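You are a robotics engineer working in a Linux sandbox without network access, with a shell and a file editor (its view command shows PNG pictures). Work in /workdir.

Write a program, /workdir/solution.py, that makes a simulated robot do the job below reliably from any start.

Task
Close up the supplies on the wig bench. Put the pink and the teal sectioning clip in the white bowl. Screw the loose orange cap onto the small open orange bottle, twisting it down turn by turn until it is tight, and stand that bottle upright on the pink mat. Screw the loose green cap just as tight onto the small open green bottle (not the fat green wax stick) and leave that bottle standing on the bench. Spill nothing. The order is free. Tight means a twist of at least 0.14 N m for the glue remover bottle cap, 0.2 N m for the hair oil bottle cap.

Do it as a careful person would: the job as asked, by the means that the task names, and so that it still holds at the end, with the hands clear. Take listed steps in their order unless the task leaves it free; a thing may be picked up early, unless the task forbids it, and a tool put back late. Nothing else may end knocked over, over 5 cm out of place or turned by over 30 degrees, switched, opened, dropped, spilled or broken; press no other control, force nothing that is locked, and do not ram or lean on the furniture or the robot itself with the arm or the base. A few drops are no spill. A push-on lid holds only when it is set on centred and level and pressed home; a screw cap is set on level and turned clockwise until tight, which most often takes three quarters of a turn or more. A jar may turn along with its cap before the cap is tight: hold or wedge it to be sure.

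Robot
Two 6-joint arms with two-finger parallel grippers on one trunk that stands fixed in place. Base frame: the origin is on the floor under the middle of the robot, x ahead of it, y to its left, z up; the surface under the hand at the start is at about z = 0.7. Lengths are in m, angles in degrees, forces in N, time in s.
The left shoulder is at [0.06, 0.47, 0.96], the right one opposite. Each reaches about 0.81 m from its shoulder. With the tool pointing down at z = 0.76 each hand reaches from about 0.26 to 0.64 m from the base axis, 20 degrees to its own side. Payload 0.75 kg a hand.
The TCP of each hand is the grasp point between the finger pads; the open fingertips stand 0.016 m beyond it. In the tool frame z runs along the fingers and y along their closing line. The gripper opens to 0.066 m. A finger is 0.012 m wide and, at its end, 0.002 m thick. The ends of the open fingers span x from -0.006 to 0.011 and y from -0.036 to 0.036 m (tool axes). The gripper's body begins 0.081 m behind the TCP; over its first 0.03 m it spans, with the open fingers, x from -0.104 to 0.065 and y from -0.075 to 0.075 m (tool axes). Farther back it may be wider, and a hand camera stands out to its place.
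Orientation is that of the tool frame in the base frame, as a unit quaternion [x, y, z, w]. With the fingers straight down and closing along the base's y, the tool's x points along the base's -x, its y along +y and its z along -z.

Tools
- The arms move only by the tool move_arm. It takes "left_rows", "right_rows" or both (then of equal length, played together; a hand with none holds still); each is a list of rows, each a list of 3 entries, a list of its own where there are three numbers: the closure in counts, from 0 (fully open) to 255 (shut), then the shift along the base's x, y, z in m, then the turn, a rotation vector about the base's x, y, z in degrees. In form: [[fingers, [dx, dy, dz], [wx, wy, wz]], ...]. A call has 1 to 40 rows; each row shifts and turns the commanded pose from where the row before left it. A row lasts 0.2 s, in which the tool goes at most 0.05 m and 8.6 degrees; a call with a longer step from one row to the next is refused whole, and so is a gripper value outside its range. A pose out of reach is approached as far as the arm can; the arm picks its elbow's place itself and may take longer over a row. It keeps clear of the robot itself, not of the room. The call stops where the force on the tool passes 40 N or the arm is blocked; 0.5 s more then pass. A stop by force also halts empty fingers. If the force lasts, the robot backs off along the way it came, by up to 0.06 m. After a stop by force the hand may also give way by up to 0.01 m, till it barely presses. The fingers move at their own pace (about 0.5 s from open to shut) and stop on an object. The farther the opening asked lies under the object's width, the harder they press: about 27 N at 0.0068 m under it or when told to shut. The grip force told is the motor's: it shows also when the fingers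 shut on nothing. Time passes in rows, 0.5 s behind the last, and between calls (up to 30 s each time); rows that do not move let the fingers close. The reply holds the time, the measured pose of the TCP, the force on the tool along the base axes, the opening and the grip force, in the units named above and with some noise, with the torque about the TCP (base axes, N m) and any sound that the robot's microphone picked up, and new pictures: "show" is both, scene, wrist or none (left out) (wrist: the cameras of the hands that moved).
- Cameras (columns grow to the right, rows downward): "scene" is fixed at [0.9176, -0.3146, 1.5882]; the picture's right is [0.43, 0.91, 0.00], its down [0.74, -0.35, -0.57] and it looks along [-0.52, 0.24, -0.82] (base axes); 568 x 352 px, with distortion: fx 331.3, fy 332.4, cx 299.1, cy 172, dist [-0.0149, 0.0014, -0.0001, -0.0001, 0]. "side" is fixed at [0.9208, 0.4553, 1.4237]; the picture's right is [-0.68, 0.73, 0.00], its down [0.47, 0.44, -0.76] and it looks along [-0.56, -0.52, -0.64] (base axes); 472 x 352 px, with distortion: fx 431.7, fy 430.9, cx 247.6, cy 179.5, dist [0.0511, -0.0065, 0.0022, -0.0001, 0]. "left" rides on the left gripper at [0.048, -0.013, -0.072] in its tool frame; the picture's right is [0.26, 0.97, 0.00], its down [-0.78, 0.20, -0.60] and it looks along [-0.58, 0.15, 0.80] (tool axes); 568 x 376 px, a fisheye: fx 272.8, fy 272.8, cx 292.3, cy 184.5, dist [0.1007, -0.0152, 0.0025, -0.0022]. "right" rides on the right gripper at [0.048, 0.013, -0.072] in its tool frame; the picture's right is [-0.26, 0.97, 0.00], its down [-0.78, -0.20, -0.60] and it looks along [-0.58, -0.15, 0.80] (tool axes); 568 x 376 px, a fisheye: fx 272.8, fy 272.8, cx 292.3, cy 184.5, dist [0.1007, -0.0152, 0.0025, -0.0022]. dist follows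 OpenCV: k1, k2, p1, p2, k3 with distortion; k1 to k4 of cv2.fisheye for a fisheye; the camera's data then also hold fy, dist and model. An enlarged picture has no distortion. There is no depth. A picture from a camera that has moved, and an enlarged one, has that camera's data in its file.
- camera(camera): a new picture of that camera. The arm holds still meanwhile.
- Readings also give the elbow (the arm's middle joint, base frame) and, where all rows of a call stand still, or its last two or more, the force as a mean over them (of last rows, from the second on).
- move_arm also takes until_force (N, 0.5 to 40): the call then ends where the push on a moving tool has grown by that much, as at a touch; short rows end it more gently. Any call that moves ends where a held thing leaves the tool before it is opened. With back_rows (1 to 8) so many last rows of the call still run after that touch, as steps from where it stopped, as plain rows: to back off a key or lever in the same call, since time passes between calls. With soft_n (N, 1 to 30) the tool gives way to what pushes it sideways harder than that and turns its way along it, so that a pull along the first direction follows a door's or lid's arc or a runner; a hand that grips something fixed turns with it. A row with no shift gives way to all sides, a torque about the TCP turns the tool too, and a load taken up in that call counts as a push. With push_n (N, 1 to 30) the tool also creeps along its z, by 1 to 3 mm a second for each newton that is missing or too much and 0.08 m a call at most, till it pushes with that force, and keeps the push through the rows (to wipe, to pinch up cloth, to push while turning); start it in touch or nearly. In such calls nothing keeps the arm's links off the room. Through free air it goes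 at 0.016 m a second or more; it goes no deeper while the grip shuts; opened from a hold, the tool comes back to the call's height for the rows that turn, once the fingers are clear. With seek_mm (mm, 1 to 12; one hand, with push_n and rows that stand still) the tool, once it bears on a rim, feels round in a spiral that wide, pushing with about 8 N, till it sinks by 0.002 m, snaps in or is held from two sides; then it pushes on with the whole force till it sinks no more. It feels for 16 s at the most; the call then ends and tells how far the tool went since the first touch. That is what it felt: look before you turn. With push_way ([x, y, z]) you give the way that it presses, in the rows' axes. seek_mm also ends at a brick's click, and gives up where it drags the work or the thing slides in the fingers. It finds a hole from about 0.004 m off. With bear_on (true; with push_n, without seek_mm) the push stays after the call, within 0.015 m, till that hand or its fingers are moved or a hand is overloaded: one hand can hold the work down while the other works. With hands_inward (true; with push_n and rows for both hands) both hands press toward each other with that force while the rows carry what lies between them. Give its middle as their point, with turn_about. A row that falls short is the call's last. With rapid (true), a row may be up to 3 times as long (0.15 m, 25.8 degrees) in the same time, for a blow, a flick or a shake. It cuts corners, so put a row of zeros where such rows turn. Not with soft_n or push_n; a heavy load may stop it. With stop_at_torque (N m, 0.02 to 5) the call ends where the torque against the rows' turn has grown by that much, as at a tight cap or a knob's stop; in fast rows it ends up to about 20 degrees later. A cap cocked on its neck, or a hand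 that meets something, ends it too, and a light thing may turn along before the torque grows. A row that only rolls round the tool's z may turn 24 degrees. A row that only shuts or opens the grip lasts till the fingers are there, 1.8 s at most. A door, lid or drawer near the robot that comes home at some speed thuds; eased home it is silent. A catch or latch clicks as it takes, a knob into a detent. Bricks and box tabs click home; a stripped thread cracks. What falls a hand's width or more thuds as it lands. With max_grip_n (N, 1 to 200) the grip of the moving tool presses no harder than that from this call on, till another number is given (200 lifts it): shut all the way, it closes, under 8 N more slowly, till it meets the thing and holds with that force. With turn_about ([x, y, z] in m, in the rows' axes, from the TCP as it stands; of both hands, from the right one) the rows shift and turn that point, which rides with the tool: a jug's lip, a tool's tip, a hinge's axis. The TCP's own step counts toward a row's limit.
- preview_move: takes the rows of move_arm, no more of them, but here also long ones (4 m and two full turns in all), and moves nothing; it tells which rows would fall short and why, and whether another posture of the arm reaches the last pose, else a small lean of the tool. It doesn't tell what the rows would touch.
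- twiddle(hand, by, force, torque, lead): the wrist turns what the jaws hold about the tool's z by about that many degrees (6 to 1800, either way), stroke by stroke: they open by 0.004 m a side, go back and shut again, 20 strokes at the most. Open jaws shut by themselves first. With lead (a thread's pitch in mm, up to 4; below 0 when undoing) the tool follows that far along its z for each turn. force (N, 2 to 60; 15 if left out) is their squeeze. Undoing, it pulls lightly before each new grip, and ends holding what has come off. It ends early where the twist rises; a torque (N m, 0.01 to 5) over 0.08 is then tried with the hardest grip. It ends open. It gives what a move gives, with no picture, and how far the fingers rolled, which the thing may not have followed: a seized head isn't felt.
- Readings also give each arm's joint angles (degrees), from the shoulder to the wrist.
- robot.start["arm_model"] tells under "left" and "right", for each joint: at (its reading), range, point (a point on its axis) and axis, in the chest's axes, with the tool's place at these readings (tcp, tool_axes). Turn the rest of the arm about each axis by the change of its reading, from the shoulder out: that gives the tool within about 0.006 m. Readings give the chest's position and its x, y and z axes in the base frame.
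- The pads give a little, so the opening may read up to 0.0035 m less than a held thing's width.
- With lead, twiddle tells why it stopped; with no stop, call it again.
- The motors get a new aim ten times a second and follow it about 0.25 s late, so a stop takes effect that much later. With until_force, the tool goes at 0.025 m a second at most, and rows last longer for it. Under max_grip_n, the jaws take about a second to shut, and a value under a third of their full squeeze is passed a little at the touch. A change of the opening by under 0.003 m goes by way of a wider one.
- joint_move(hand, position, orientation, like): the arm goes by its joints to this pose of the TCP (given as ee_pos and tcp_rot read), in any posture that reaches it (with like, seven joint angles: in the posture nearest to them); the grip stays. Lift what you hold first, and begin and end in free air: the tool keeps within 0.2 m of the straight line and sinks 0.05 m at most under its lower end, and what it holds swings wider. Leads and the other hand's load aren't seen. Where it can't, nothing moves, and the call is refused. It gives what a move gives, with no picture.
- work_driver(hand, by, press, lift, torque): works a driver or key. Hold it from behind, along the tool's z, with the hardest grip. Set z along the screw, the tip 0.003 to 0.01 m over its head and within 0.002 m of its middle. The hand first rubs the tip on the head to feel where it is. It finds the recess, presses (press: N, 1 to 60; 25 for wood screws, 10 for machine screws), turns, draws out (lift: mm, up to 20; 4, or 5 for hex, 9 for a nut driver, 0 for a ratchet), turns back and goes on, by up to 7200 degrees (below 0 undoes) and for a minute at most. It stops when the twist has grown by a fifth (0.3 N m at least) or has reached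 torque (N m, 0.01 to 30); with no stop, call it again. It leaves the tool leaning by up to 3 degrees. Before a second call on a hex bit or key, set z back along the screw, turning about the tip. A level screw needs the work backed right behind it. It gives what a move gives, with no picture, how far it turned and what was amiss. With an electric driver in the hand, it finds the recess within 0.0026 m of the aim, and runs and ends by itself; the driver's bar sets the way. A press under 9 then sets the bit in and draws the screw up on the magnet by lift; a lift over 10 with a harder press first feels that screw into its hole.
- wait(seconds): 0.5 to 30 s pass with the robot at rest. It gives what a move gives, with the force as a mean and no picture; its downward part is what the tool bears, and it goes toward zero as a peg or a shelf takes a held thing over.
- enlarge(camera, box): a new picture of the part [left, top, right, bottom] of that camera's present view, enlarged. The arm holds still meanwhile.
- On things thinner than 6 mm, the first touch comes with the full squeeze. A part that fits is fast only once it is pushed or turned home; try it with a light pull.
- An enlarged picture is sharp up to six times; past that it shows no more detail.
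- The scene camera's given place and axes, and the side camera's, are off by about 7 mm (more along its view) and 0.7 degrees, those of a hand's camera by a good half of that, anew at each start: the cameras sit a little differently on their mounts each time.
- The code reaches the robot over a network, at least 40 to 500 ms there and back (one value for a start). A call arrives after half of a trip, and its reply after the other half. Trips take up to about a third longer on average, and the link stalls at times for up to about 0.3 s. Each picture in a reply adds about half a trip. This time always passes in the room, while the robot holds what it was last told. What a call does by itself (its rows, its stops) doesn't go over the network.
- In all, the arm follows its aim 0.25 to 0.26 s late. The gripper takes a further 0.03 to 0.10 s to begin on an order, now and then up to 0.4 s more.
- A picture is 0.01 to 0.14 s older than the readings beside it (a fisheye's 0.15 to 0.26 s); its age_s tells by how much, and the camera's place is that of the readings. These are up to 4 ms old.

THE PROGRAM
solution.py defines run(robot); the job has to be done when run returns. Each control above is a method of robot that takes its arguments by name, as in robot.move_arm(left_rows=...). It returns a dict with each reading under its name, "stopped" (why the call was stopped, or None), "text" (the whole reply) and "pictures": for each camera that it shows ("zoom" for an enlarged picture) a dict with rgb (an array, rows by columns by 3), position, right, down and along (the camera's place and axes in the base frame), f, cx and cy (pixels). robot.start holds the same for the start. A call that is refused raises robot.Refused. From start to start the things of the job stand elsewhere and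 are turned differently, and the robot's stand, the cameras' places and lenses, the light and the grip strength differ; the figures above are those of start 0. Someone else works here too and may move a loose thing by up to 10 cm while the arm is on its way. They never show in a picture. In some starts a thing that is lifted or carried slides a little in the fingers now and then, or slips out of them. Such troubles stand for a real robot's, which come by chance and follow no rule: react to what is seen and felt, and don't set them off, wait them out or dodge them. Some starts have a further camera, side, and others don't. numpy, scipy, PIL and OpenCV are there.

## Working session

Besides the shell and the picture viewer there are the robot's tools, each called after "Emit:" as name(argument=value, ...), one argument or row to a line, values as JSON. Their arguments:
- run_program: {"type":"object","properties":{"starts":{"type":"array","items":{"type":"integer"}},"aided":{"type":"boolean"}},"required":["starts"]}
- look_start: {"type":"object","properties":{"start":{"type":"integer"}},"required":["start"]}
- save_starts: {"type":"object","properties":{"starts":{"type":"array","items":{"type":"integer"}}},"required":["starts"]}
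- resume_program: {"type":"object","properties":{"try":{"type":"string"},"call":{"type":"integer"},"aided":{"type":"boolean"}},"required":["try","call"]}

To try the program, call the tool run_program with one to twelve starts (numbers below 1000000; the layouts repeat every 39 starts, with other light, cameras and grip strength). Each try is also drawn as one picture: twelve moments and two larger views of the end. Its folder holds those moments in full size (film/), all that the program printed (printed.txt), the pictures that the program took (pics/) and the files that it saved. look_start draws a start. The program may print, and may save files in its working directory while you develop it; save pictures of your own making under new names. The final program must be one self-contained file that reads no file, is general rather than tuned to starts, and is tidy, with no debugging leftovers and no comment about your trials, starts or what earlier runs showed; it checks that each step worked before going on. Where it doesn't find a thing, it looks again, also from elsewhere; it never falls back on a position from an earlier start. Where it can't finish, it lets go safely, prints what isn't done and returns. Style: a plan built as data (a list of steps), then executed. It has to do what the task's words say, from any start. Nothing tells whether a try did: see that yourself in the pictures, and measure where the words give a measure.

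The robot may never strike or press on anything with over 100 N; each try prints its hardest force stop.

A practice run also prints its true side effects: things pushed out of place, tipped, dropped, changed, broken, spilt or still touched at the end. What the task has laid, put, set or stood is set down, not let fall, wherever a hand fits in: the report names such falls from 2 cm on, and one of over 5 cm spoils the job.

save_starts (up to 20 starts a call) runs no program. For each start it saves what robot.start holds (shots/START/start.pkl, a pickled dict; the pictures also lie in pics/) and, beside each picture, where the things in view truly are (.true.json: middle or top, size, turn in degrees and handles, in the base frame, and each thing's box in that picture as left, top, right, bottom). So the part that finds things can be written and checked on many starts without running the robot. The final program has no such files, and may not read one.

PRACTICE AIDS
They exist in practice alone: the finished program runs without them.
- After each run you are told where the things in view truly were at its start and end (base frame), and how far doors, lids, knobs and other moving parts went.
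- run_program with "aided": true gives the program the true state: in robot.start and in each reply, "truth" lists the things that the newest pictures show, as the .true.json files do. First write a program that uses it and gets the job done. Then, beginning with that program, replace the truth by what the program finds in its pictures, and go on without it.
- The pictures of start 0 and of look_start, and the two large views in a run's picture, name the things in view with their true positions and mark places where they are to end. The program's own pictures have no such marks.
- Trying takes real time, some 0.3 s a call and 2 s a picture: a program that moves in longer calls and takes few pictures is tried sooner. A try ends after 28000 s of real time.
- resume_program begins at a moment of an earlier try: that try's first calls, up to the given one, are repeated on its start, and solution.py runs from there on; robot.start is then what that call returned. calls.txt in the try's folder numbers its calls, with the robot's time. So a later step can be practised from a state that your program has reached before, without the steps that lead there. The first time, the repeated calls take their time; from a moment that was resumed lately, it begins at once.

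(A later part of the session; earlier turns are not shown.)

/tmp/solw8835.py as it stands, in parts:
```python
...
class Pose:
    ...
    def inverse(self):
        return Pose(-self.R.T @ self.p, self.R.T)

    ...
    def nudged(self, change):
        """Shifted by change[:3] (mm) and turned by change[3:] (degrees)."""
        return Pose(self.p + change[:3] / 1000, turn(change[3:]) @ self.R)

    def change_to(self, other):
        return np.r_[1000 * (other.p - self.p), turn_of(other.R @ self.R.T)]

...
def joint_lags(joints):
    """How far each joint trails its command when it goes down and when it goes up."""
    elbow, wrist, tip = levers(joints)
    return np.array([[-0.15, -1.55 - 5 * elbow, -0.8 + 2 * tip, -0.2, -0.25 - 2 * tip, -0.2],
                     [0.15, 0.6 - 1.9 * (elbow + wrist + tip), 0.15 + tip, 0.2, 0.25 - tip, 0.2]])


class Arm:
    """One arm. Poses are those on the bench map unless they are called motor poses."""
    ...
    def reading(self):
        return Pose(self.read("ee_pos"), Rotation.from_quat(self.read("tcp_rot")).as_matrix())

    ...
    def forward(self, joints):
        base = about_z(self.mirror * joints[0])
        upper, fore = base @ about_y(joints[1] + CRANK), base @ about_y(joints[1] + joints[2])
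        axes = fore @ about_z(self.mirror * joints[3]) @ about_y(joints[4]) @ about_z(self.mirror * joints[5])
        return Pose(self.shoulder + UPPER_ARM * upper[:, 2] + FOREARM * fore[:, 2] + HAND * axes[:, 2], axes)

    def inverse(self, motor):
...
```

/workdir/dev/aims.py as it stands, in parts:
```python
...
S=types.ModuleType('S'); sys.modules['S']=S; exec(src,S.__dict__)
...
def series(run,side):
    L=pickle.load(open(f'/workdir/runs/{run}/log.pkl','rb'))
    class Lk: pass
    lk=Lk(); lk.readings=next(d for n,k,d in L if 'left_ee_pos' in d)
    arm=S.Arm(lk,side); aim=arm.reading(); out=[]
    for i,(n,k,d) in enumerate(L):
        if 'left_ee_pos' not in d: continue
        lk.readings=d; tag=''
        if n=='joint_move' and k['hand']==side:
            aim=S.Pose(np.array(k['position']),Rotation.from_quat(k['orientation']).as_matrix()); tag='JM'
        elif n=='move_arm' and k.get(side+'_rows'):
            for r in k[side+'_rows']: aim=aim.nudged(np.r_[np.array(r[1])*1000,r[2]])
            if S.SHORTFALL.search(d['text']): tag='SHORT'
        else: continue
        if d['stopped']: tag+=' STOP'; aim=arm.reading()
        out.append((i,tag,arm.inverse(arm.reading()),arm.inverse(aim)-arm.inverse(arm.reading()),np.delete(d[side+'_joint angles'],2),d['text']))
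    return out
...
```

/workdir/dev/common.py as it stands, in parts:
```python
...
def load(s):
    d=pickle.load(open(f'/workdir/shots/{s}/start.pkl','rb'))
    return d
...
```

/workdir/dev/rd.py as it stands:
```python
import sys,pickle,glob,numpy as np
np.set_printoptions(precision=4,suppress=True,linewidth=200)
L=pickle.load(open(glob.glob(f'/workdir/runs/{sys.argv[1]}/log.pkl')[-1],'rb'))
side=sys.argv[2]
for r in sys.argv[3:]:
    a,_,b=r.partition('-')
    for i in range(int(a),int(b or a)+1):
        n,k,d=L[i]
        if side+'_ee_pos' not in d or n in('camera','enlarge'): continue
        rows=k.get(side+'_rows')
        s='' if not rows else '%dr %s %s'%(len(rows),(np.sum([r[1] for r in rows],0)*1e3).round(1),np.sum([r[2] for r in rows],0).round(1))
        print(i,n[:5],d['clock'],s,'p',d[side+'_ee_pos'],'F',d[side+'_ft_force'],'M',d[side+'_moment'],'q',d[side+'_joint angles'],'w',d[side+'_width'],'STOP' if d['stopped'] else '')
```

```bash
cd /workdir && cat > /tmp/dr.py <<'E'
import sys; sys.path.insert(0,'/workdir/dev')
from aims import *
import os
rows=[]
for run in sorted(os.listdir('/workdir/runs')):
    if run[:3] not in('030','031','032'): continue
    for side in('left','right'):
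        n=0;prev=None;st=0
        for i,tag,q,dq,qr,t in series(run,side):
            if 'JM' in tag or 'STOP' in tag: n=0; st=0
            else: n+=1; st+= q[2]<50
            if prev is not None and abs(q[2]-prev[2])>3 and not tag:
                rising=int(q[2]>prev[2])
                res=dq[2]-S.joint_lags(q)[rising,2]
                mm=res*303*np.sin(np.radians(q[2]-11.2)/2)*0.01745
                rows.append((n,q[2],rising,res,mm,st))
            prev=q
R=np.array(rows)
for lo,hi in((1,3),(3,6),(6,12),(12,25),(25,50),(50,100),(100,400)):
    for r in(0,1):
        m=(R[:,0]>=lo)&(R[:,0]<hi)&(R[:,2]==r)
        print(lo,hi,'rising' if r else 'falling',m.sum(),'deg',np.percentile(R[m,3],[5,25,50,75,95]),'mm',np.percentile(R[m,4],[5,25,50,75,95]))
print()
for lo,hi in((25,35),(35,42),(42,50),(50,60),(60,80),(80,100),(100,160)):
    for r in(0,1):
      for nn in ((1,15),(15,400)):
        m=(R[:,1]>=lo)&(R[:,1]<hi)&(R[:,2]==r)&(R[:,0]>=nn[0])&(R[:,0]<nn[1])
        if m.sum(): print(lo,hi,nn,'rising' if r else 'falling',m.sum(),'deg',np.percentile(R[m,3],[5,25,50,75,95]))
E
python /tmp/dr.py
```

```text
1 3 falling 66 deg [-0.6 -0.3 -0.1  0.   0.7] mm [-1.9 -1.2 -0.5  0.   2.3]
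1 3 rising 4 deg [-0.3 -0.3 -0.2 -0.1 -0.1] mm [-0.9 -0.9 -0.7 -0.4 -0.3]
3 6 falling 173 deg [-0.7 -0.3 -0.1  0.1  0.6] mm [-1.7 -1.  -0.3  0.3  1.3]
3 6 rising 35 deg [-1.1 -0.4 -0.1  0.1  0.5] mm [-4.7 -1.1 -0.2  0.5  1.8]
6 12 falling 212 deg [-0.7 -0.4 -0.2  0.   0.4] mm [-1.8 -1.1 -0.5  0.   1.1]
6 12 rising 94 deg [-0.6 -0.3 -0.1  0.1  0.5] mm [-1.6 -0.9 -0.2  0.5  1.6]
12 25 falling 128 deg [-0.8 -0.4 -0.1  0.2  0.6] mm [-1.7 -0.8 -0.3  0.5  1.6]
12 25 rising 312 deg [-0.6 -0.3 -0.1  0.   0.3] mm [-1.8 -1.1 -0.4  0.2  0.9]
25 50 falling 82 deg [-1.3 -0.5  0.1  0.6  1.3] mm [-1.8 -0.9  0.2  0.9  2. ]
25 50 rising 73 deg [-1.1 -0.6 -0.3 -0.1  0.3] mm [-2.5 -1.3 -0.9 -0.2  0.7]
50 100 falling 7 deg [-0.8 -0.3  0.2  0.5  1.3] mm [-1.2 -0.6  0.4  0.9  1.8]
50 100 rising 8 deg [-1.4 -0.6  0.1  0.2  0.7] mm [-4.3 -0.8  0.1  0.3  1. ]
100 400 falling 35 deg [-1.5 -0.9 -0.5  0.1  1.5] mm [-2.7 -1.9 -0.8  0.2  2. ]
100 400 rising 102 deg [-1.4 -0.6 -0.3  0.1  0.6] mm [-3.5 -1.9 -0.9  0.4  1.8]

25 35 (1, 15) falling 2 deg [0.5 0.6 0.8 0.9 1. ]
25 35 (15, 400) falling 16 deg [-1.3 -0.6  0.2  0.6  2.1]
35 42 (1, 15) falling 9 deg [-1.4 -0.8 -0.1  0.4  1. ]
35 42 (15, 400) falling 32 deg [-1.7 -0.8 -0.1  0.8  1.5]
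35 42 (1, 15) rising 2 deg [-0.1  0.3  0.7  1.2  1.5]
35 42 (15, 400) rising 16 deg [-1.3 -0.8 -0.4  0.2  0.5]
42 50 (1, 15) falling 19 deg [-1.  -0.5 -0.3  0.1  0.5]
42 50 (15, 400) falling 31 deg [-1.4 -0.5  0.2  0.6  1.2]
42 50 (1, 15) rising 2 deg [-1.1 -1.  -0.8 -0.6 -0.4]
42 50 (15, 400) rising 30 deg [-1.7 -0.8 -0.5  0.2  0.8]
50 60 (1, 15) falling 84 deg [-0.7 -0.5 -0.2  0.   0.5]
50 60 (15, 400) falling 27 deg [-1.  -0.5  0.1  0.6  1.1]
50 60 (1, 15) rising 8 deg [-0.3 -0.3  0.1  0.3  0.5]
50 60 (15, 400) rising 18 deg [-1.  -0.6 -0.2 -0.   0.3]
60 80 (1, 15) falling 179 deg [-0.7 -0.4 -0.2  0.1  0.5]
60 80 (15, 400) falling 52 deg [-1.  -0.3 -0.1  0.3  0.6]
60 80 (1, 15) rising 80 deg [-0.7 -0.4 -0.2  0.1  0.5]
60 80 (15, 400) rising 111 deg [-0.9 -0.5 -0.2  0.1  0.3]
80 100 (1, 15) falling 176 deg [-0.6 -0.4 -0.1  0.   0.3]
80 100 (15, 400) falling 4 deg [-0.5 -0.1  0.1  0.2  0.2]
80 100 (1, 15) rising 72 deg [-0.5 -0.3 -0.1  0.1  0.3]
80 100 (15, 400) rising 181 deg [-0.9 -0.4 -0.2  0.1  0.4]
100 160 (1, 15) falling 70 deg [-0.4 -0.2 -0.1  0.1  0.7]
100 160 (15, 400) falling 2 deg [0.  0.  0.  0.  0.1]
100 160 (1, 15) rising 61 deg [-0.6 -0.1  0.   0.2  0.4]
100 160 (15, 400) rising 47 deg [-0.4 -0.2 -0.1  0.   0.4]
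```

```bash
cd /workdir && grep -n "XX" runs/032_start140/trace.txt | cut -c1-170 | head -20; cat runs/032_start140/printed.txt | head -30
```

```text
355:563    XX settle (0.4553 0.0191 0.7995 y112 l-0) the left arm stopped in row 2 (left hand): the force on the tool passed its limit at 40 N (the readings are from afte
371:571    XX bring green bottle [[0 (0.3643 0.0382 0.7000 y-85 t0)]] neither hand can take the green bottle to its place
Trying to screw the green cap tight: the left arm stopped in row 2 (left hand): the force on the tool passed its limit at 40 N (the readings are from after the stop).
While letting go: the left hand met something.
While letting go: the left hand met something.
While letting go: the left hand met something.
Trying to screw the green cap tight: neither hand can take the green bottle to its place.
While letting go: the left hand met something.
While letting go: the left hand met something.
Done: put the pink clip in the bowl.
Done: put the teal clip in the bowl.
Done: screw the orange cap tight.
Done: stand the orange bottle on the mat.
Done: screw the green cap tight.
Done: leave the green bottle standing near its place.
Twist measured on the orange cap: 0.22 N m.
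Twist measured on the green cap: 0.28 N m.
```

```bash
cd /workdir && python dev/aims.py 032_start140 left 550-590; python dev/rd.py 032_start140 left 556-580 | cut -c1-170; python - <<'E'
import pickle
L=pickle.load(open('runs/032_start140/log.pkl','rb'))
print(L[563][2]['stopped'])
E
```

```text
550  [49.9 63.1 34.6 -1.3 82.8 99.2] aim-q [-0.2 -0.9  0.6 -0.4 -0.8 -0. ] q-read [ 0.2 -0.3  0.3]
551  [49.9 62.9 35.1 -1.4 82.5 93.5] aim-q [-0.2 -0.7  0.1 -0.4 -0.5 -0.3] q-read [ 0.1 -0.1  0.1]
552  [49.9 63.  34.9 -1.3 82.6 87.5] aim-q [-0.2 -0.8  0.2 -0.4 -0.7 -0.3] q-read [ 0.2 -0.3  0.2]
553  [49.9 62.7 35.4 -1.3 82.3 81.5] aim-q [-0.2 -0.5 -0.3 -0.4 -0.3 -0.3] q-read [ 0.1 -0.2  0.1]
554  [49.9 62.6 35.6 -1.4 82.1 75.6] aim-q [-0.2 -0.4 -0.5 -0.4 -0.2 -0.4] q-read [-0.1  0.1 -0.2]
555  [49.8 62.7 35.5 -1.3 82.2 69.5] aim-q [-0.1 -0.5 -0.4 -0.4 -0.3 -0.3] q-read [-0.   0.  -0.1]
556  [49.8 62.8 35.3 -1.3 82.4 63.6] aim-q [-0.1 -0.6 -0.2 -0.4 -0.5 -0.3] q-read [ 0.1 -0.2  0.1]
557  [49.8 62.8 35.3 -1.4 82.5 57.5] aim-q [-0.1 -0.6 -0.2 -0.3 -0.5 -0.3] q-read [ 0.1 -0.2  0.2]
558  [49.8 62.6 35.6 -1.4 82.2 51.5] aim-q [-0.1 -0.4 -0.5 -0.3 -0.3 -0.3] q-read [-0.1  0.1 -0.1]
559  [49.8 62.5 35.8 -1.4 82.1 51.4] aim-q [-0.1 -1.5 -1.   0.1  0.3  0.2] q-read [ 0.  -0.1  0. ]
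560  [49.8 62.5 35.9 -1.2 82.  51.3] aim-q [-0.1 -1.4 -1.1 -0.2  0.4  0.2] q-read [-0.  0. -0.]
561  [ 49.8  64.2  33.3  -1.7  83.9 159. ] aim-q [-0.3 -0.8 -0.1  0.3  0.   0.4] q-read [ 0.1 -0.2  0.2]
562  [ 49.7  64.1  33.5  -1.6  84.  159.1] aim-q [-0.3 -3.6  0.6  0.4 -0.5  0.3] q-read [ 0.1 -0.1  0.2]
563  STOP [ 49.7  63.6  34.   -1.6  83.7 159.1] aim-q [0. 0. 0. 0. 0. 0.] q-read [ 0.  -0.1  0.1]
564  [ 49.7  63.7  33.5  -1.6  84.1 159.1] aim-q [-0.  -0.   0.5  0.  -0.4 -0. ] q-read [ 0.1 -0.1  0.1]
565  [ 49.8  60.8  29.   -1.6  89.1 159. ] aim-q [-0.1 -2.2  0.2  0.   0.2  0.1] q-read [ 0.1 -0.1  0.1]
566  [ 49.7  53.7  38.9  -1.6  86.4 159.2] aim-q [-0.  -2.4  1.8  0.  -0.9  0.3] q-read [ 0.  -0.   0.1]
567  [ 49.7  54.   37.3  -1.5  86.9 159.4] aim-q [-0.1 -2.4  1.3  0.1 -0.8 -0.1] q-read [ 0.2 -0.3  0.2]
568  [ 49.7  53.8  37.4  -1.5  86.8 159.4] aim-q [-0.1 -2.2  1.2  0.1 -0.6 -0.1] q-read [ 0.  -0.1  0.1]
569  [36.3 20.6 79.3  5.8 84.3 74.8] aim-q [ 0.5 -2.9  3.5 -1.7 -2.6  0.5] q-read [-0.  -0.1  0.1]
570  [28.8 10.8 85.5  4.7 93.1 35.9] aim-q [ 0.2 -3.6  4.8 -1.5 -3.9 -0.3] q-read [-0.   0.   0.1]
571  [24.6  6.5 87.4  2.9 97.9 17. ] aim-q [ 0.2 -3.9  5.  -1.2 -4.4 -0.3] q-read [-0.   0.  -0.1]
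572  [22.6  4.5 88.2  1.6 99.9  7.7] aim-q [-0.  -4.   5.1 -1.  -4.6 -0.3] q-read [-0.   0.1 -0. ]
573  [ 21.6   3.4  88.6   0.9 100.5   3.2] aim-q [-0.1 -3.9  5.  -0.9 -4.3 -0.5] q-read [ 0.  -0.  -0.1]
590 JM [49.9 37.6 73.2 -1.8 55.7 -1.6] aim-q [ 0.2 -0.2 -0.8 -0.2 -0.5  0. ] q-read [-0.   0.1 -0.2]
556 move_ 754.5 1r [0. 0. 0.] [ 0.2  0.1 -6. ] p [0.4436, 0.0227, 0.8023] F [-2.6, 3.2, 6.6] M [-0.01, 0.1, 0.07] q [49.8, 62.7, 0.0, 35.5, -1.3, 82.3, 63.5] w 0.0225 
557 move_ 755.5 1r [0. 0. 0.] [ 0.2  0.1 -6. ] p [0.4438, 0.023, 0.8025] F [-4.0, 3.5, 6.6] M [-0.12, 0.05, 0.07] q [49.8, 62.7, 0.0, 35.5, -1.4, 82.3, 57.4] w 0.0225 
558 move_ 756.5 1r [0. 0. 0.] [ 0.2  0.1 -6. ] p [0.4439, 0.0232, 0.8024] F [-0.8, 0.2, 6.9] M [0.06, 0.18, 0.09] q [49.8, 62.7, 0.0, 35.5, -1.4, 82.3, 51.4] w 0.0225 
559 move_ 757.5 1r [ 1.  -2.8 13.7] [-1.  -0.4  0.4] p [0.4437, 0.0233, 0.8023] F [19.6, -24.5, 3.2] M [0.55, 0.38, 0.04] q [49.8, 62.5, 0.0, 35.9, -1.4, 82.1, 51.3] w 0.
560 move_ 758.7 1r [0. 0. 0.] [0. 0. 0.] p [0.4435, 0.0228, 0.8024] F [-10.6, 11.5, -3.2] M [-0.26, -0.37, 0.01] q [49.8, 62.5, 0.0, 35.9, -1.2, 82.0, 51.3] w 0.0436 
561 move_ 763.3 19r [ -1.3   4.9 -15.1] [ -0.7  -0.3 108. ] p [0.4444, 0.0242, 0.7985] F [-10.0, 11.3, 2.4] M [-0.22, -0.21, -0.06] q [49.8, 64.1, 0.0, 33.5, -1.6, 83.7, 
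562 move_ 764.5 2r [ 2.7 -4.1 24.1] [-1.9 -1.4  0.1] p [0.4441, 0.0251, 0.798] F [14.9, -18.0, -7.6] M [0.1, -0.04, -0.06] q [49.7, 64.0, 0.0, 33.6, -1.5, 83.8, 159.1] w 
563 move_ 765.5 2r [-3.2 -3.5  3.1] [-0.4 -0.3 -0.9] p [0.4444, 0.0252, 0.8003] F [-14.5, 18.1, -0.9] M [-0.4, -0.19, 0.0] q [49.7, 63.6, 0.0, 34.1, -1.6, 83.6, 159.1] w 
564 move_ 766.8 1r [0. 0. 0.] [0. 0. 0.] p [0.4449, 0.0246, 0.8027] F [-0.9, 2.8, 0.7] M [0.0, 0.15, -0.02] q [49.7, 63.6, 0.0, 33.6, -1.6, 84.0, 159.1] w 0.0634 
565 move_ 768.9 6r [ 5.9 -7.  77.5] [-3.3 -2.8  0.1] p [0.4485, 0.0195, 0.8561] F [3.6, -5.4, -7.8] M [-0.32, -0.32, 0.01] q [49.7, 60.7, 0.0, 29.1, -1.6, 89.0, 159.0] w 
566 move_ 770.1 2r [-10.9  13.1  13.9] [0.3 0.2 0.3] p [0.4393, 0.0308, 0.8763] F [25.0, -29.7, 1.1] M [0.36, 0.18, -0.06] q [49.7, 53.7, 0.0, 38.9, -1.5, 86.3, 159.2] w 
567 move_ 771.2 1r [ 3.1 -3.4  7.4] [-0.9 -0.6 -0.1] p [0.4415, 0.0283, 0.8818] F [-3.4, 5.3, -7.9] M [-0.28, -0.31, 0.02] q [49.7, 53.8, 0.0, 37.6, -1.5, 86.7, 159.3] w 
568 move_ 772.1 1r [0. 0. 0.] [0. 0. 0.] p [0.442, 0.028, 0.8829] F [-4.4, 3.7, -6.5] M [-0.21, -0.3, 0.02] q [49.7, 53.8, 0.0, 37.5, -1.5, 86.7, 159.3] w 0.0634 
569 move_ 775.6 13r [-42.6 170.   75. ] [ -0.1   2.9 -70.6] p [0.4045, 0.1919, 0.9701] F [16.0, -13.3, 0.4] M [-0.17, -0.13, 0.1] q [36.3, 20.6, 0.0, 79.4, 5.8, 84.2, 74.
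570 move_ 777.9 7r [-21.   82.7  39.1] [ -1.1   2.2 -32.3] p [0.3855, 0.2725, 1.0141] F [15.6, -9.6, 2.0] M [-0.3, -0.36, 0.11] q [28.8, 10.8, 0.0, 85.5, 4.7, 93.0, 35.9]
571 move_ 779.7 4r [-10.6  40.3  20.1] [ -0.5   1.3 -14.9] p [0.3753, 0.3144, 1.0356] F [17.0, -8.4, 1.8] M [-0.28, -0.36, 0.05] q [24.6, 6.5, 0.0, 87.4, 3.0, 98.0, 17.0]
572 move_ 790.8 3r [-4.1 20.3  9.6] [-0.3  0.3 -7.1] p [0.371, 0.3345, 1.0456] F [16.1, -7.4, 6.3] M [0.03, 0.35, 0.02] q [22.6, 4.5, 0.0, 88.1, 1.6, 99.9, 7.6] w 0.0634 
573 move_ 792.0 2r [-2.4 10.1  4.6] [ 0.   0.3 -3.5] p [0.3694, 0.3444, 1.0504] F [16.1, -6.4, 3.1] M [-0.25, -0.38, 0.05] q [21.5, 3.4, 0.0, 88.6, 0.9, 100.6, 3.2] w 0.0
574 move_ 793.3  p [0.3691, 0.3447, 1.0504] F [14.5, -6.1, 2.1] M [-0.28, -0.36, -0.03] q [21.5, 3.4, 0.0, 88.6, 0.9, 100.6, 3.2] w 0.0634 
575 move_ 794.5  p [0.3689, 0.3448, 1.0504] F [12.9, -5.6, 2.9] M [-0.24, -0.3, 0.04] q [21.5, 3.3, 0.0, 88.7, 0.9, 100.6, 3.2] w 0.0634 
576 move_ 795.7  p [0.3688, 0.3453, 1.0506] F [11.9, -5.7, 1.1] M [-0.2, -0.28, 0.06] q [21.5, 3.3, 0.0, 88.7, 0.9, 100.6, 3.2] w 0.0634 
577 move_ 797.6  p [0.3686, 0.3455, 1.0507] F [11.6, -5.5, 1.4] M [-0.19, -0.3, 0.05] q [21.5, 3.3, 0.0, 88.8, 0.9, 100.6, 3.2] w 0.0634 
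578 move_ 799.6  p [0.3683, 0.3457, 1.0508] F [11.0, -3.6, -0.1] M [-0.18, -0.23, 0.05] q [21.5, 3.2, 0.0, 88.8, 0.8, 100.7, 3.2] w 0.0634 
579 move_ 800.7  p [0.3679, 0.3459, 1.0509] F [9.8, -4.7, 0.8] M [-0.17, -0.19, 0.01] q [21.5, 3.2, 0.0, 88.8, 0.8, 100.7, 3.2] w 0.0634 
580 joint 804.5  p [0.3676, 0.3462, 1.0512] F [7.9, -4.1, 0.3] M [-0.1, -0.14, 0.06] q [21.4, 3.1, 0.0, 88.9, 0.8, 100.7, 3.2] w 0.0634 
stopped in row 2 (left hand): the force on the tool passed its limit at 40 N (the readings are from after the stop); the commanded pose is now the measured one
```

```bash
cd /workdir && cat > /tmp/st.py <<'E'
import sys; sys.path.insert(0,'/workdir/dev')
from aims import *
import os
for run in sorted(os.listdir('/workdir/runs')):
    f=f'/workdir/runs/{run}/log.pkl'
    if not os.path.exists(f): continue
    try: L=pickle.load(open(f,'rb'))
    except Exception as e: continue
    try: stops=[i for i,(n,k,d) in enumerate(L) if d.get('stopped')]
    except Exception: continue
    if not stops: continue
    for side in('left','right'):
        class Lk: pass
        lk=Lk(); lk.readings=next(d for n,k,d in L if 'left_ee_pos' in d)
        arm=S.Arm(lk,side); aim=arm.reading(); after=None; prev=None
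        for i,(n,k,d) in enumerate(L):
            if 'left_ee_pos' not in d: continue
            lk.readings=d
            if n=='joint_move' and k['hand']==side:
                aim=S.Pose(np.array(k['position']),Rotation.from_quat(k['orientation']).as_matrix()); after=None
            elif n=='move_arm' and k.get(side+'_rows'):
                a0=aim
                for r in k[side+'_rows']: aim=aim.nudged(np.r_[np.array(r[1])*1000,r[2]])
            else: continue
            q=arm.inverse(arm.reading())
            if d['stopped']:
                print(run,side,i,d['stopped'][:90],'| start aim-read',arm.reading().change_to(a0),'end aim-read',arm.reading().change_to(aim),'restlag',arm.reading().change_to(arm.forward(q+S.joint_lags(q).mean(0))))
                aim=arm.reading(); after=0
            elif after is not None and after<4 and np.all(np.abs(q-prev)[[1,2]]>1):
                after+=1
                real=arm.forward(q+np.choose(q>prev,S.joint_lags(q)))
                print('     ',i,'real-aim',aim.change_to(real))
            prev=q
E
python /tmp/st.py | cut -c1-330 | tail -70
```

```text
005_start0 left 24 stopped in row 3 (left hand): the force on the tool passed its limit at 40 N (the readings | start aim-read [-23.   19.2 -58.    5.3   4.6  -1.4] end aim-read [-23.1  22.8 -65.5   5.3   4.7  -1.3] restlag [ 6.1 -5.1 23.4 -1.4 -1.7 -0. ]
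008_start0 left 17 stopped in row 3 (left hand): the force on the tool passed its limit at 40 N (the readings | start aim-read [-3.5  3.2 44.1  0.3  0.5 11.2] end aim-read [ -3.5   3.2  44.1   3.4  -0.2 -48.7] restlag [ 6.5 -6.2 19.2 -1.4 -1.5 -0. ]
017_start1 right 87 stopped in row 6 (right hand): the force on the tool passed its limit at 45 N (the reading | start aim-read [12.5 -9.6 31.   0.1 -1.7 -0. ] end aim-read [ 0.7  5.4 -6.1  0.4 -0.6  0.7] restlag [ 6.   5.1  8.   1.  -1.2  0. ]
      89 real-aim [ 4.7  3.   6.3  0.9 -1.5  0.2]
017_start1 right 123 stopped in row 6 (right hand): the force on the tool passed its limit at 40 N (the reading | start aim-read [11.9 -8.9 31.1 -0.2 -1.1 -0.4] end aim-read [ 1.2  6.4 -6.   0.4 -0.6  0.7] restlag [ 6.   5.1  7.9  1.  -1.2  0. ]
      125 real-aim [ 4.   2.8  6.9  0.4 -1.   0.7]
017_start1 right 159 stopped in row 6 (right hand): the force on the tool passed its limit at 58 N (the reading | start aim-read [12.4 -7.3 31.6 -0.1 -1.7 -0.2] end aim-read [ 0.9  7.4 -6.9  0.5 -0.6  0.6] restlag [ 6.1  5.   7.9  1.  -1.2  0. ]
      161 real-aim [ 4.7  4.5  5.9  1.1 -1.1 -0.1]
017_start1 right 195 stopped in row 6 (right hand): the force on the tool passed its limit at 53 N (the reading | start aim-read [11.8 -8.6 30.8 -0.2 -1.3 -0.5] end aim-read [ 1.6  5.6 -6.9  0.4 -0.4  0.6] restlag [ 6.   5.1  7.9  1.  -1.2  0. ]
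      197 real-aim [ 4.2  2.9  5.9  0.7 -1.1  0.3]
017_start1 right 231 stopped in row 6 (right hand): the force on the tool passed its limit at 54 N (the reading | start aim-read [12.2 -7.2 31.4 -0.  -1.8 -0.7] end aim-read [ 1.   6.7 -5.8  0.6 -0.5  0.6] restlag [ 6.1  5.1  7.9  1.  -1.2  0. ]
      233 real-aim [ 4.3  5.2  7.2  0.9 -0.8  0.2]
017_start1 right 267 stopped in row 6 (right hand): the force on the tool passed its limit at 49 N (the reading | start aim-read [12.6 -9.5 31.5 -0.2 -1.5 -0.5] end aim-read [ 0.6  5.5 -6.4  0.4 -0.6  0.9] restlag [ 6.   5.   7.9  1.  -1.2  0. ]
      269 real-aim [ 3.6  2.4  6.   0.8 -1.2  0.2]
017_start1 right 504 stopped in row 3 (right hand): the force on the tool passed its limit at 40 N (the reading | start aim-read [-3.7  5.  -0.7  0.4  0.1  0.4] end aim-read [-18.2   3.8 -42.   -0.9   2.4   0.6] restlag [ 7.1  5.4 16.5  1.2 -1.6  0. ]
      515 real-aim [ 4.3  3.2 11.5  1.  -1.2 -0.4]
      541 real-aim [ 5.1  5.  10.5  1.2 -1.1  0.1]
017_start1 right 600 stopped in row 3 (right hand): the force on the tool passed its limit at 40 N (the reading | start aim-read [-14.1  -7.1 -31.2  -1.9   2.4   0. ] end aim-read [-14.2  -7.3 -34.2  -2.1   2.7  -0. ] restlag [ 7.1  5.2 16.3  1.2 -1.6  0. ]
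      603 real-aim [ 5.2  4.7 10.3  1.1 -1.5  0.1]
017_start1 right 1066 stopped in row 7 (right hand): the force on the tool passed its limit at 40 N (the reading | start aim-read [-13.6  -7.9  48.8   0.9  -1.6  -0.5] end aim-read [ 2.6  1.  -2.7  0.2 -0.5 -0. ] restlag [ 6.6  5.9 20.8  1.4 -1.6  0. ]
      1068 real-aim [ 5.5  3.8 13.6  1.3 -1.4 -0.1]
      1070 real-aim [ 4.7  3.5 13.1  0.9 -1.  -0.4]
      1071 real-aim [ 4.2  2.8 12.5  0.9 -1.1 -0.4]
020_start0 left 51 stopped in row 2 (left hand): the force on the tool passed its limit at 40 N (the readings | start aim-read [ 5.3 -4.  -5.7 -0.8 -0.5  0.1] end aim-read [ 7.  -4.4 -5.2 -0.9 -0.5  0.2] restlag [ 4.6 -6.8  9.4 -1.4 -0.9 -0. ]
      54 real-aim [ 5.1 -3.   7.8 -0.9 -0.6 -0. ]
020_start1 right 107 stopped in row 3 (right hand): the force on the tool passed its limit at 40 N (the reading | start aim-read [-1.6 -2.  12.2 -0.9 -0.9  1.7] end aim-read [ 1.1 -1.9  1.4 -1.2 -0.9  1.3] restlag [ 5.8  5.6  7.1  1.1 -1.1  0. ]
      112 real-aim [ 3.4  3.2  5.6  0.4 -1.4  1.4]
020_start1 right 220 stopped in row 7 (right hand): the held thing left the tool; the commanded pose is now the | start aim-read [ -6.7  -2.  -77.9  -0.4   1.9   1.2] end aim-read [ 2.3  4.9 36.1  1.5 -1.  -0.4] restlag [ 2.9  4.2 10.2  1.3 -0.9  0. ]
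024_start0 left 16 stopped in row 10 (left hand): it sank and bears again, or is held from two sides; the com | start aim-read [-3.2 -2.   8.   3.   1.8  1.5] end aim-read [-3.2 -2.   8.   3.   1.8  1.5] restlag [ 3.7 -4.  18.  -1.4 -1.3  0. ]
      18 real-aim [ 2.5 -4.6 12.3 -0.9 -1.3 -0.3]
024_start0 left 28 stopped in row 10 (left hand): it sank and bears again, or is held from two sides; the com | start aim-read [ 4.1  0.9 20.8  1.6  1.6 -0. ] end aim-read [ 4.1  0.9 20.8  1.6  1.6 -0. ] restlag [ 3.6 -4.1 17.8 -1.4 -1.3 -0. ]
      30 real-aim [ 1.9 -3.5 13.9 -0.9 -1.   0. ]
      49 real-aim [  0.6  -8.9 -14.5  -1.   -1.2   0. ]
      50 real-aim [ -0.   -8.7 -13.8  -1.2  -1.   -0.1]
      67 real-aim [ -4.   -8.8 -45.6  -1.1  -0.9   0.2]
024_start0 left 123 stopped in row 10 (left hand): it sank and bears again, or is held from two sides; the com | start aim-read [ 15.9   7.8 153.5   1.4   1.2  -0.6] end aim-read [ 15.9   7.8 153.5   1.4   1.2  -0.6] restlag [ 3.6 -4.2 17.9 -1.5 -1.3 -0. ]
      125 real-aim [ 2.3 -4.4 13.4 -0.8 -1.4 -0.4]
      137 real-aim [ -0.8   7.2 -14.5  -0.9  -1.3  -0.3]
030_start63 right 122 stopped in row 1 (right hand): the force on the tool passed its limit at 45 N (the reading | start aim-read [-6.2 -2.  -8.8 -1.4  0.5  0.1] end aim-read [ 5.   3.9  3.9  0.1 -1.3 -0.5] restlag [ 7.   4.4  7.4  0.9 -1.4  0. ]
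      124 real-aim [ 6.6  3.5  6.3  0.7 -1.4  0.2]
      125 real-aim [ 5.6  1.7  5.1  0.4 -1.2 -0.1]
032_start140 left 563 stopped in row 2 (left hand): the force on the tool passed its limit at 40 N (the readings | start aim-read [ 6.1 -5.7 31.7 -2.7 -1.8  0.6] end aim-read [ 2.9 -9.2 34.8 -3.1 -2.1 -0.3] restlag [ 3.9 -4.5 20.  -1.6 -1.4  0. ]
      565 real-aim [ 1.6 -4.  14.  -1.2 -1.3 -0.5]
      566 real-aim [ 3.  -2.9 13.7 -1.3 -0.8  0.1]
      569 real-aim [ 4.4 -5.3 13.6 -1.8  0.7 -0. ]
      570 real-aim [ 4.1 -4.9 14.6 -0.7  1.5  0.3]
```

```bash
cd /workdir && python dev/aims.py 032_start140 right 440-582 | tail -22; python - <<'E'
import sys; sys.path.insert(0,'/workdir/dev')
from aims import *
import os
for run in sorted(os.listdir('/workdir/runs')):
    f=f'/workdir/runs/{run}/log.pkl'
    if not os.path.exists(f) or run[:3] in ('024',): continue
    for side in('left','right'):
        try: s=series(run,side)
        except Exception: continue
        prev=None;k=0
        for i,tag,q,dq,qr,t in s:
            if tag: break
            if prev is not None and np.all(np.abs(q-prev)[[1,2]]>1):
                print(run,side,i,q,dq-np.choose(q>prev,S.joint_lags(q))); k+=1
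                if k>1: break
            prev=q
E
```

```text
574  [ 39.3  61.9  85.4 -49.  -56.4  28.6] aim-q [ 0.4 -1.1  0.4 -0.1  0.3  0.4] q-read [ 0.  0. -0.]
575  [ 39.3  61.9  85.5 -49.1 -56.   28.9] aim-q [ 0.3 -1.   0.3 -0.  -0.1  0.1] q-read [-0.  0. -0.]
576  [ 39.3  61.9  85.5 -49.2 -55.8  29.1] aim-q [ 0.3 -1.1  0.3  0.1 -0.3 -0.1] q-read [-0.  0. -0.]
577  [ 35.9  58.3  92.7 -51.  -59.4  27.1] aim-q [ 0.2 -2.9  0.9  0.5 -0.5 -0.9] q-read [0.1 0.  0. ]
578  [ 35.9  42.9  99.6 -55.5 -54.3  35.1] aim-q [ 0.5 -2.8  0.8  0.5 -0.1 -0.4] q-read [ 0.1  0.1 -0.2]
579  [ 35.5  42.8  99.5 -56.2 -54.2  35.7] aim-q [ 0.4 -1.6 -0.   0.8  0.  -0.6] q-read [ 0.  -0.  -0.1]
580 JM [19.8 -1.1 98.8  2.3 92.3  3.5] aim-q [-0.  -1.6 -1.   0.1  0.7 -0.2] q-read [-0.1  0.1 -0.1]
581  [19.9 -1.1 98.7  2.3 92.4  3.5] aim-q [-0.  -0.9 -0.3 -0.  -0.1 -0. ] q-read [-0.1  0.  -0.1]
003_start0 left 4 [37.  17.3 81.1  0.2 82.5 36.8] [ 0.1  1.  -0.1 -0.4  0.1  0.2]
008_start0 left 16 [43.2 62.8 52.6 -2.  63.4  8.9] [ 0.2 -4.3  1.5  0.6  5.2 -0.6]
023_start0 left 137 [47.7 38.2 89.1 -2.9 16.7 -0.3] [ 0.3  1.9 -0.4 -1.2  1.1  1.5]
025_start0 left 41 [48.1 37.9 89.4 -3.9 17.2  0.8] [ 0.3  1.7  0.3 -1.6  0.4  1.7]
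025_start0 left 66 [48.  36.4 88.8 -3.  19.1 -0.3] [ 0.2  1.4  0.8 -1.2 -0.1  1.6]
```

```bash
cd /workdir && f=$(ls shots/0/pics/*scene*.true.json | head -1); python -c "
import json,sys
d=json.load(open('$f'))
for t in (d if isinstance(d,list) else d.get('things',d)): print(str(t)[:230])
"; python - <<'E'
import re,os
errs=[]
for run in sorted(os.listdir('runs')):
    if run[:3] not in('030','031','032'): continue
    last=None
    for l in open(f'runs/{run}/trace.txt'):
        m=re.search(r'settle .* e\[(.*)\] ([\d.]+)',l)
        if m: last=([float(x) for x in m[1].split()],float(m[2]))
        m=re.search(r'fit .* (left|right) (\w+ \w+)',l)
        if m: what=m[2]
        if 'grip 0 ->' in l and last:
            e=last[0]; errs.append((round((e[0]**2+e[1]**2+.49*e[2]**2)**.5,1),last[1],run,l.split()[0],what)); last=None
errs.sort(reverse=True); print(len(errs)); [print(e) for e in errs[:14]]
E
```

```text
{'name': 'sectioning clip', 'centre': [0.275, 0.185, 0.705], 'size': [0.11, 0.015, 0.01], 'yaw': 26.0, 'tilt': 0, 'foot_top_z': [0.7, 0.71], 'box': [336, 120, 363, 136]}
{'name': 'tint bowl', 'centre': [0.267, -0.042, 0.729], 'size': [0.132, 0.129, 0.057], 'yaw': -1.0, 'tilt': 0, 'foot_top_z': [0.7, 0.757], 'box': [270, 123, 310, 159]}
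{'name': 'sectioning clip', 'centre': [0.384, -0.232, 0.705], 'size': [0.11, 0.015, 0.01], 'yaw': 88.0, 'tilt': 0, 'foot_top_z': [0.7, 0.71], 'box': [232, 193, 261, 205]}
{'name': 'glue remover bottle', 'centre': [0.525, 0.075, 0.746], 'size': [0.034, 0.034, 0.093], 'yaw': 12.0, 'tilt': 0, 'foot_top_z': [0.7, 0.793], 'box': [355, 176, 368, 199]}
{'name': 'heat mat', 'top': [0.63, -0.17, 0.703], 'size': [0.31, 0.116], 'yaw': 82.0}
{'name': 'hair oil bottle', 'centre': [0.445, 0.014, 0.746], 'size': [0.034, 0.034, 0.093], 'yaw': 90.0, 'tilt': 0, 'foot_top_z': [0.7, 0.793], 'box': [325, 163, 337, 187]}
{'name': 'pink clip jaw', 'centre': [0.275, 0.185, 0.712], 'handles': [[0.23, 0.162, 0.721]], 'moves': 'turns', 'axis': [0.44, -0.9, 0.0], 'pivot': [0.253, 0.174, 0.71], 'now': -0.0, 'shut_open': [0.0, 28.0], 'box': [337, 117, 364
{'name': 'teal clip jaw', 'centre': [0.384, -0.233, 0.712], 'handles': [[0.382, -0.283, 0.721]], 'moves': 'turns', 'axis': [1.0, -0.03, 0.0], 'pivot': [0.383, -0.257, 0.71], 'now': -0.0, 'shut_open': [0.0, 28.0], 'box': [231, 188,
{'name': 'black clip jaw', 'centre': [0.518, 0.31, 0.712], 'handles': [[0.468, 0.31, 0.721]], 'moves': 'turns', 'axis': [-0.02, -1.0, 0.0], 'pivot': [0.494, 0.31, 0.71], 'now': -0.0, 'shut_open': [0.0, 28.0], 'box': [411, 151, 432
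{'name': 'sectioning clip', 'centre': [0.519, 0.31, 0.705], 'size': [0.11, 0.015, 0.01], 'yaw': -1.0, 'tilt': 0, 'foot_top_z': [0.7, 0.71], 'box': [409, 154, 432, 180]}
{'name': 'wax stick cap', 'centre': [0.66, 0.28, 0.806], 'size': [0.049, 0.049, 0.034], 'yaw': -78.0, 'tilt': 0, 'foot_top_z': [0.789, 0.823], 'box': [443, 175, 466, 197]}
{'name': 'hot comb cord', 'centre': [0.47, -0.325, 0.717], 'corners': [[0.55, -0.652, 0.788], [0.466, -0.093, 0.703], [0.431, -0.104, 0.703], [0.55, -0.652, 0.788]], 'top_z': 0.81, 'box': [99, 192, 303, 305]}
{'name': 'glue remover bottle cap', 'centre': [0.59, 0.13, 0.708], 'size': [0.024, 0.024, 0.016], 'yaw': -90.0, 'tilt': 0, 'foot_top_z': [0.7, 0.716], 'box': [383, 199, 391, 209]}
{'name': 'green hair wax stick', 'centre': [0.66, 0.28, 0.758], 'size': [0.046, 0.046, 0.093], 'yaw': -78.0, 'tilt': 0, 'foot_top_z': [0.712, 0.805], 'box': [435, 187, 458, 210]}
{'name': 'hair oil bottle cap', 'centre': [0.58, 0.05, 0.708], 'size': [0.024, 0.024, 0.016], 'yaw': -90.0, 'tilt': 0, 'foot_top_z': [0.7, 0.716], 'box': [358, 207, 367, 217]}
{'name': 'hot comb dial', 'centre': [0.501, -0.375, 0.732], 'handles': [[0.501, -0.375, 0.735]], 'moves': 'turns', 'axis': [-0.01, -0.01, -1.0], 'pivot': [0.501, -0.375, 0.731], 'now': 0.0, 'shut_open': [0.0, 240.0], 'box': [211, 
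323
(16.8, 2.8, '032_start136', '582', 'green cap')
(8.4, 1.4, '032_start136', '536', 'green cap')
(7.8, 0.6, '032_start138', '399', 'orange cap')
(6.4, 1.0, '031_start102', '219', 'teal clip')
(4.8, 0.6, '031_start102', '188', 'teal clip')
(3.8, 0.6, '031_start80', '289', 'orange cap')
(3.7, 0.6, '031_start95', '53', 'pink clip')
(2.8, 0.2, '032_start132', '631', 'green cap')
(2.7, 0.6, '032_start140', '288', 'orange cap')
(2.7, 0.4, '032_start138', '322', 'orange cap')
(2.5, 0.7, '031_start102', '697', 'green cap')
(2.5, 0.5, '032_start140', '190', 'orange bottle')
(2.5, 0.3, '030_start69', '344', 'orange cap')
(2.4, 0.2, '032_start140', '601', 'green bottle')
```

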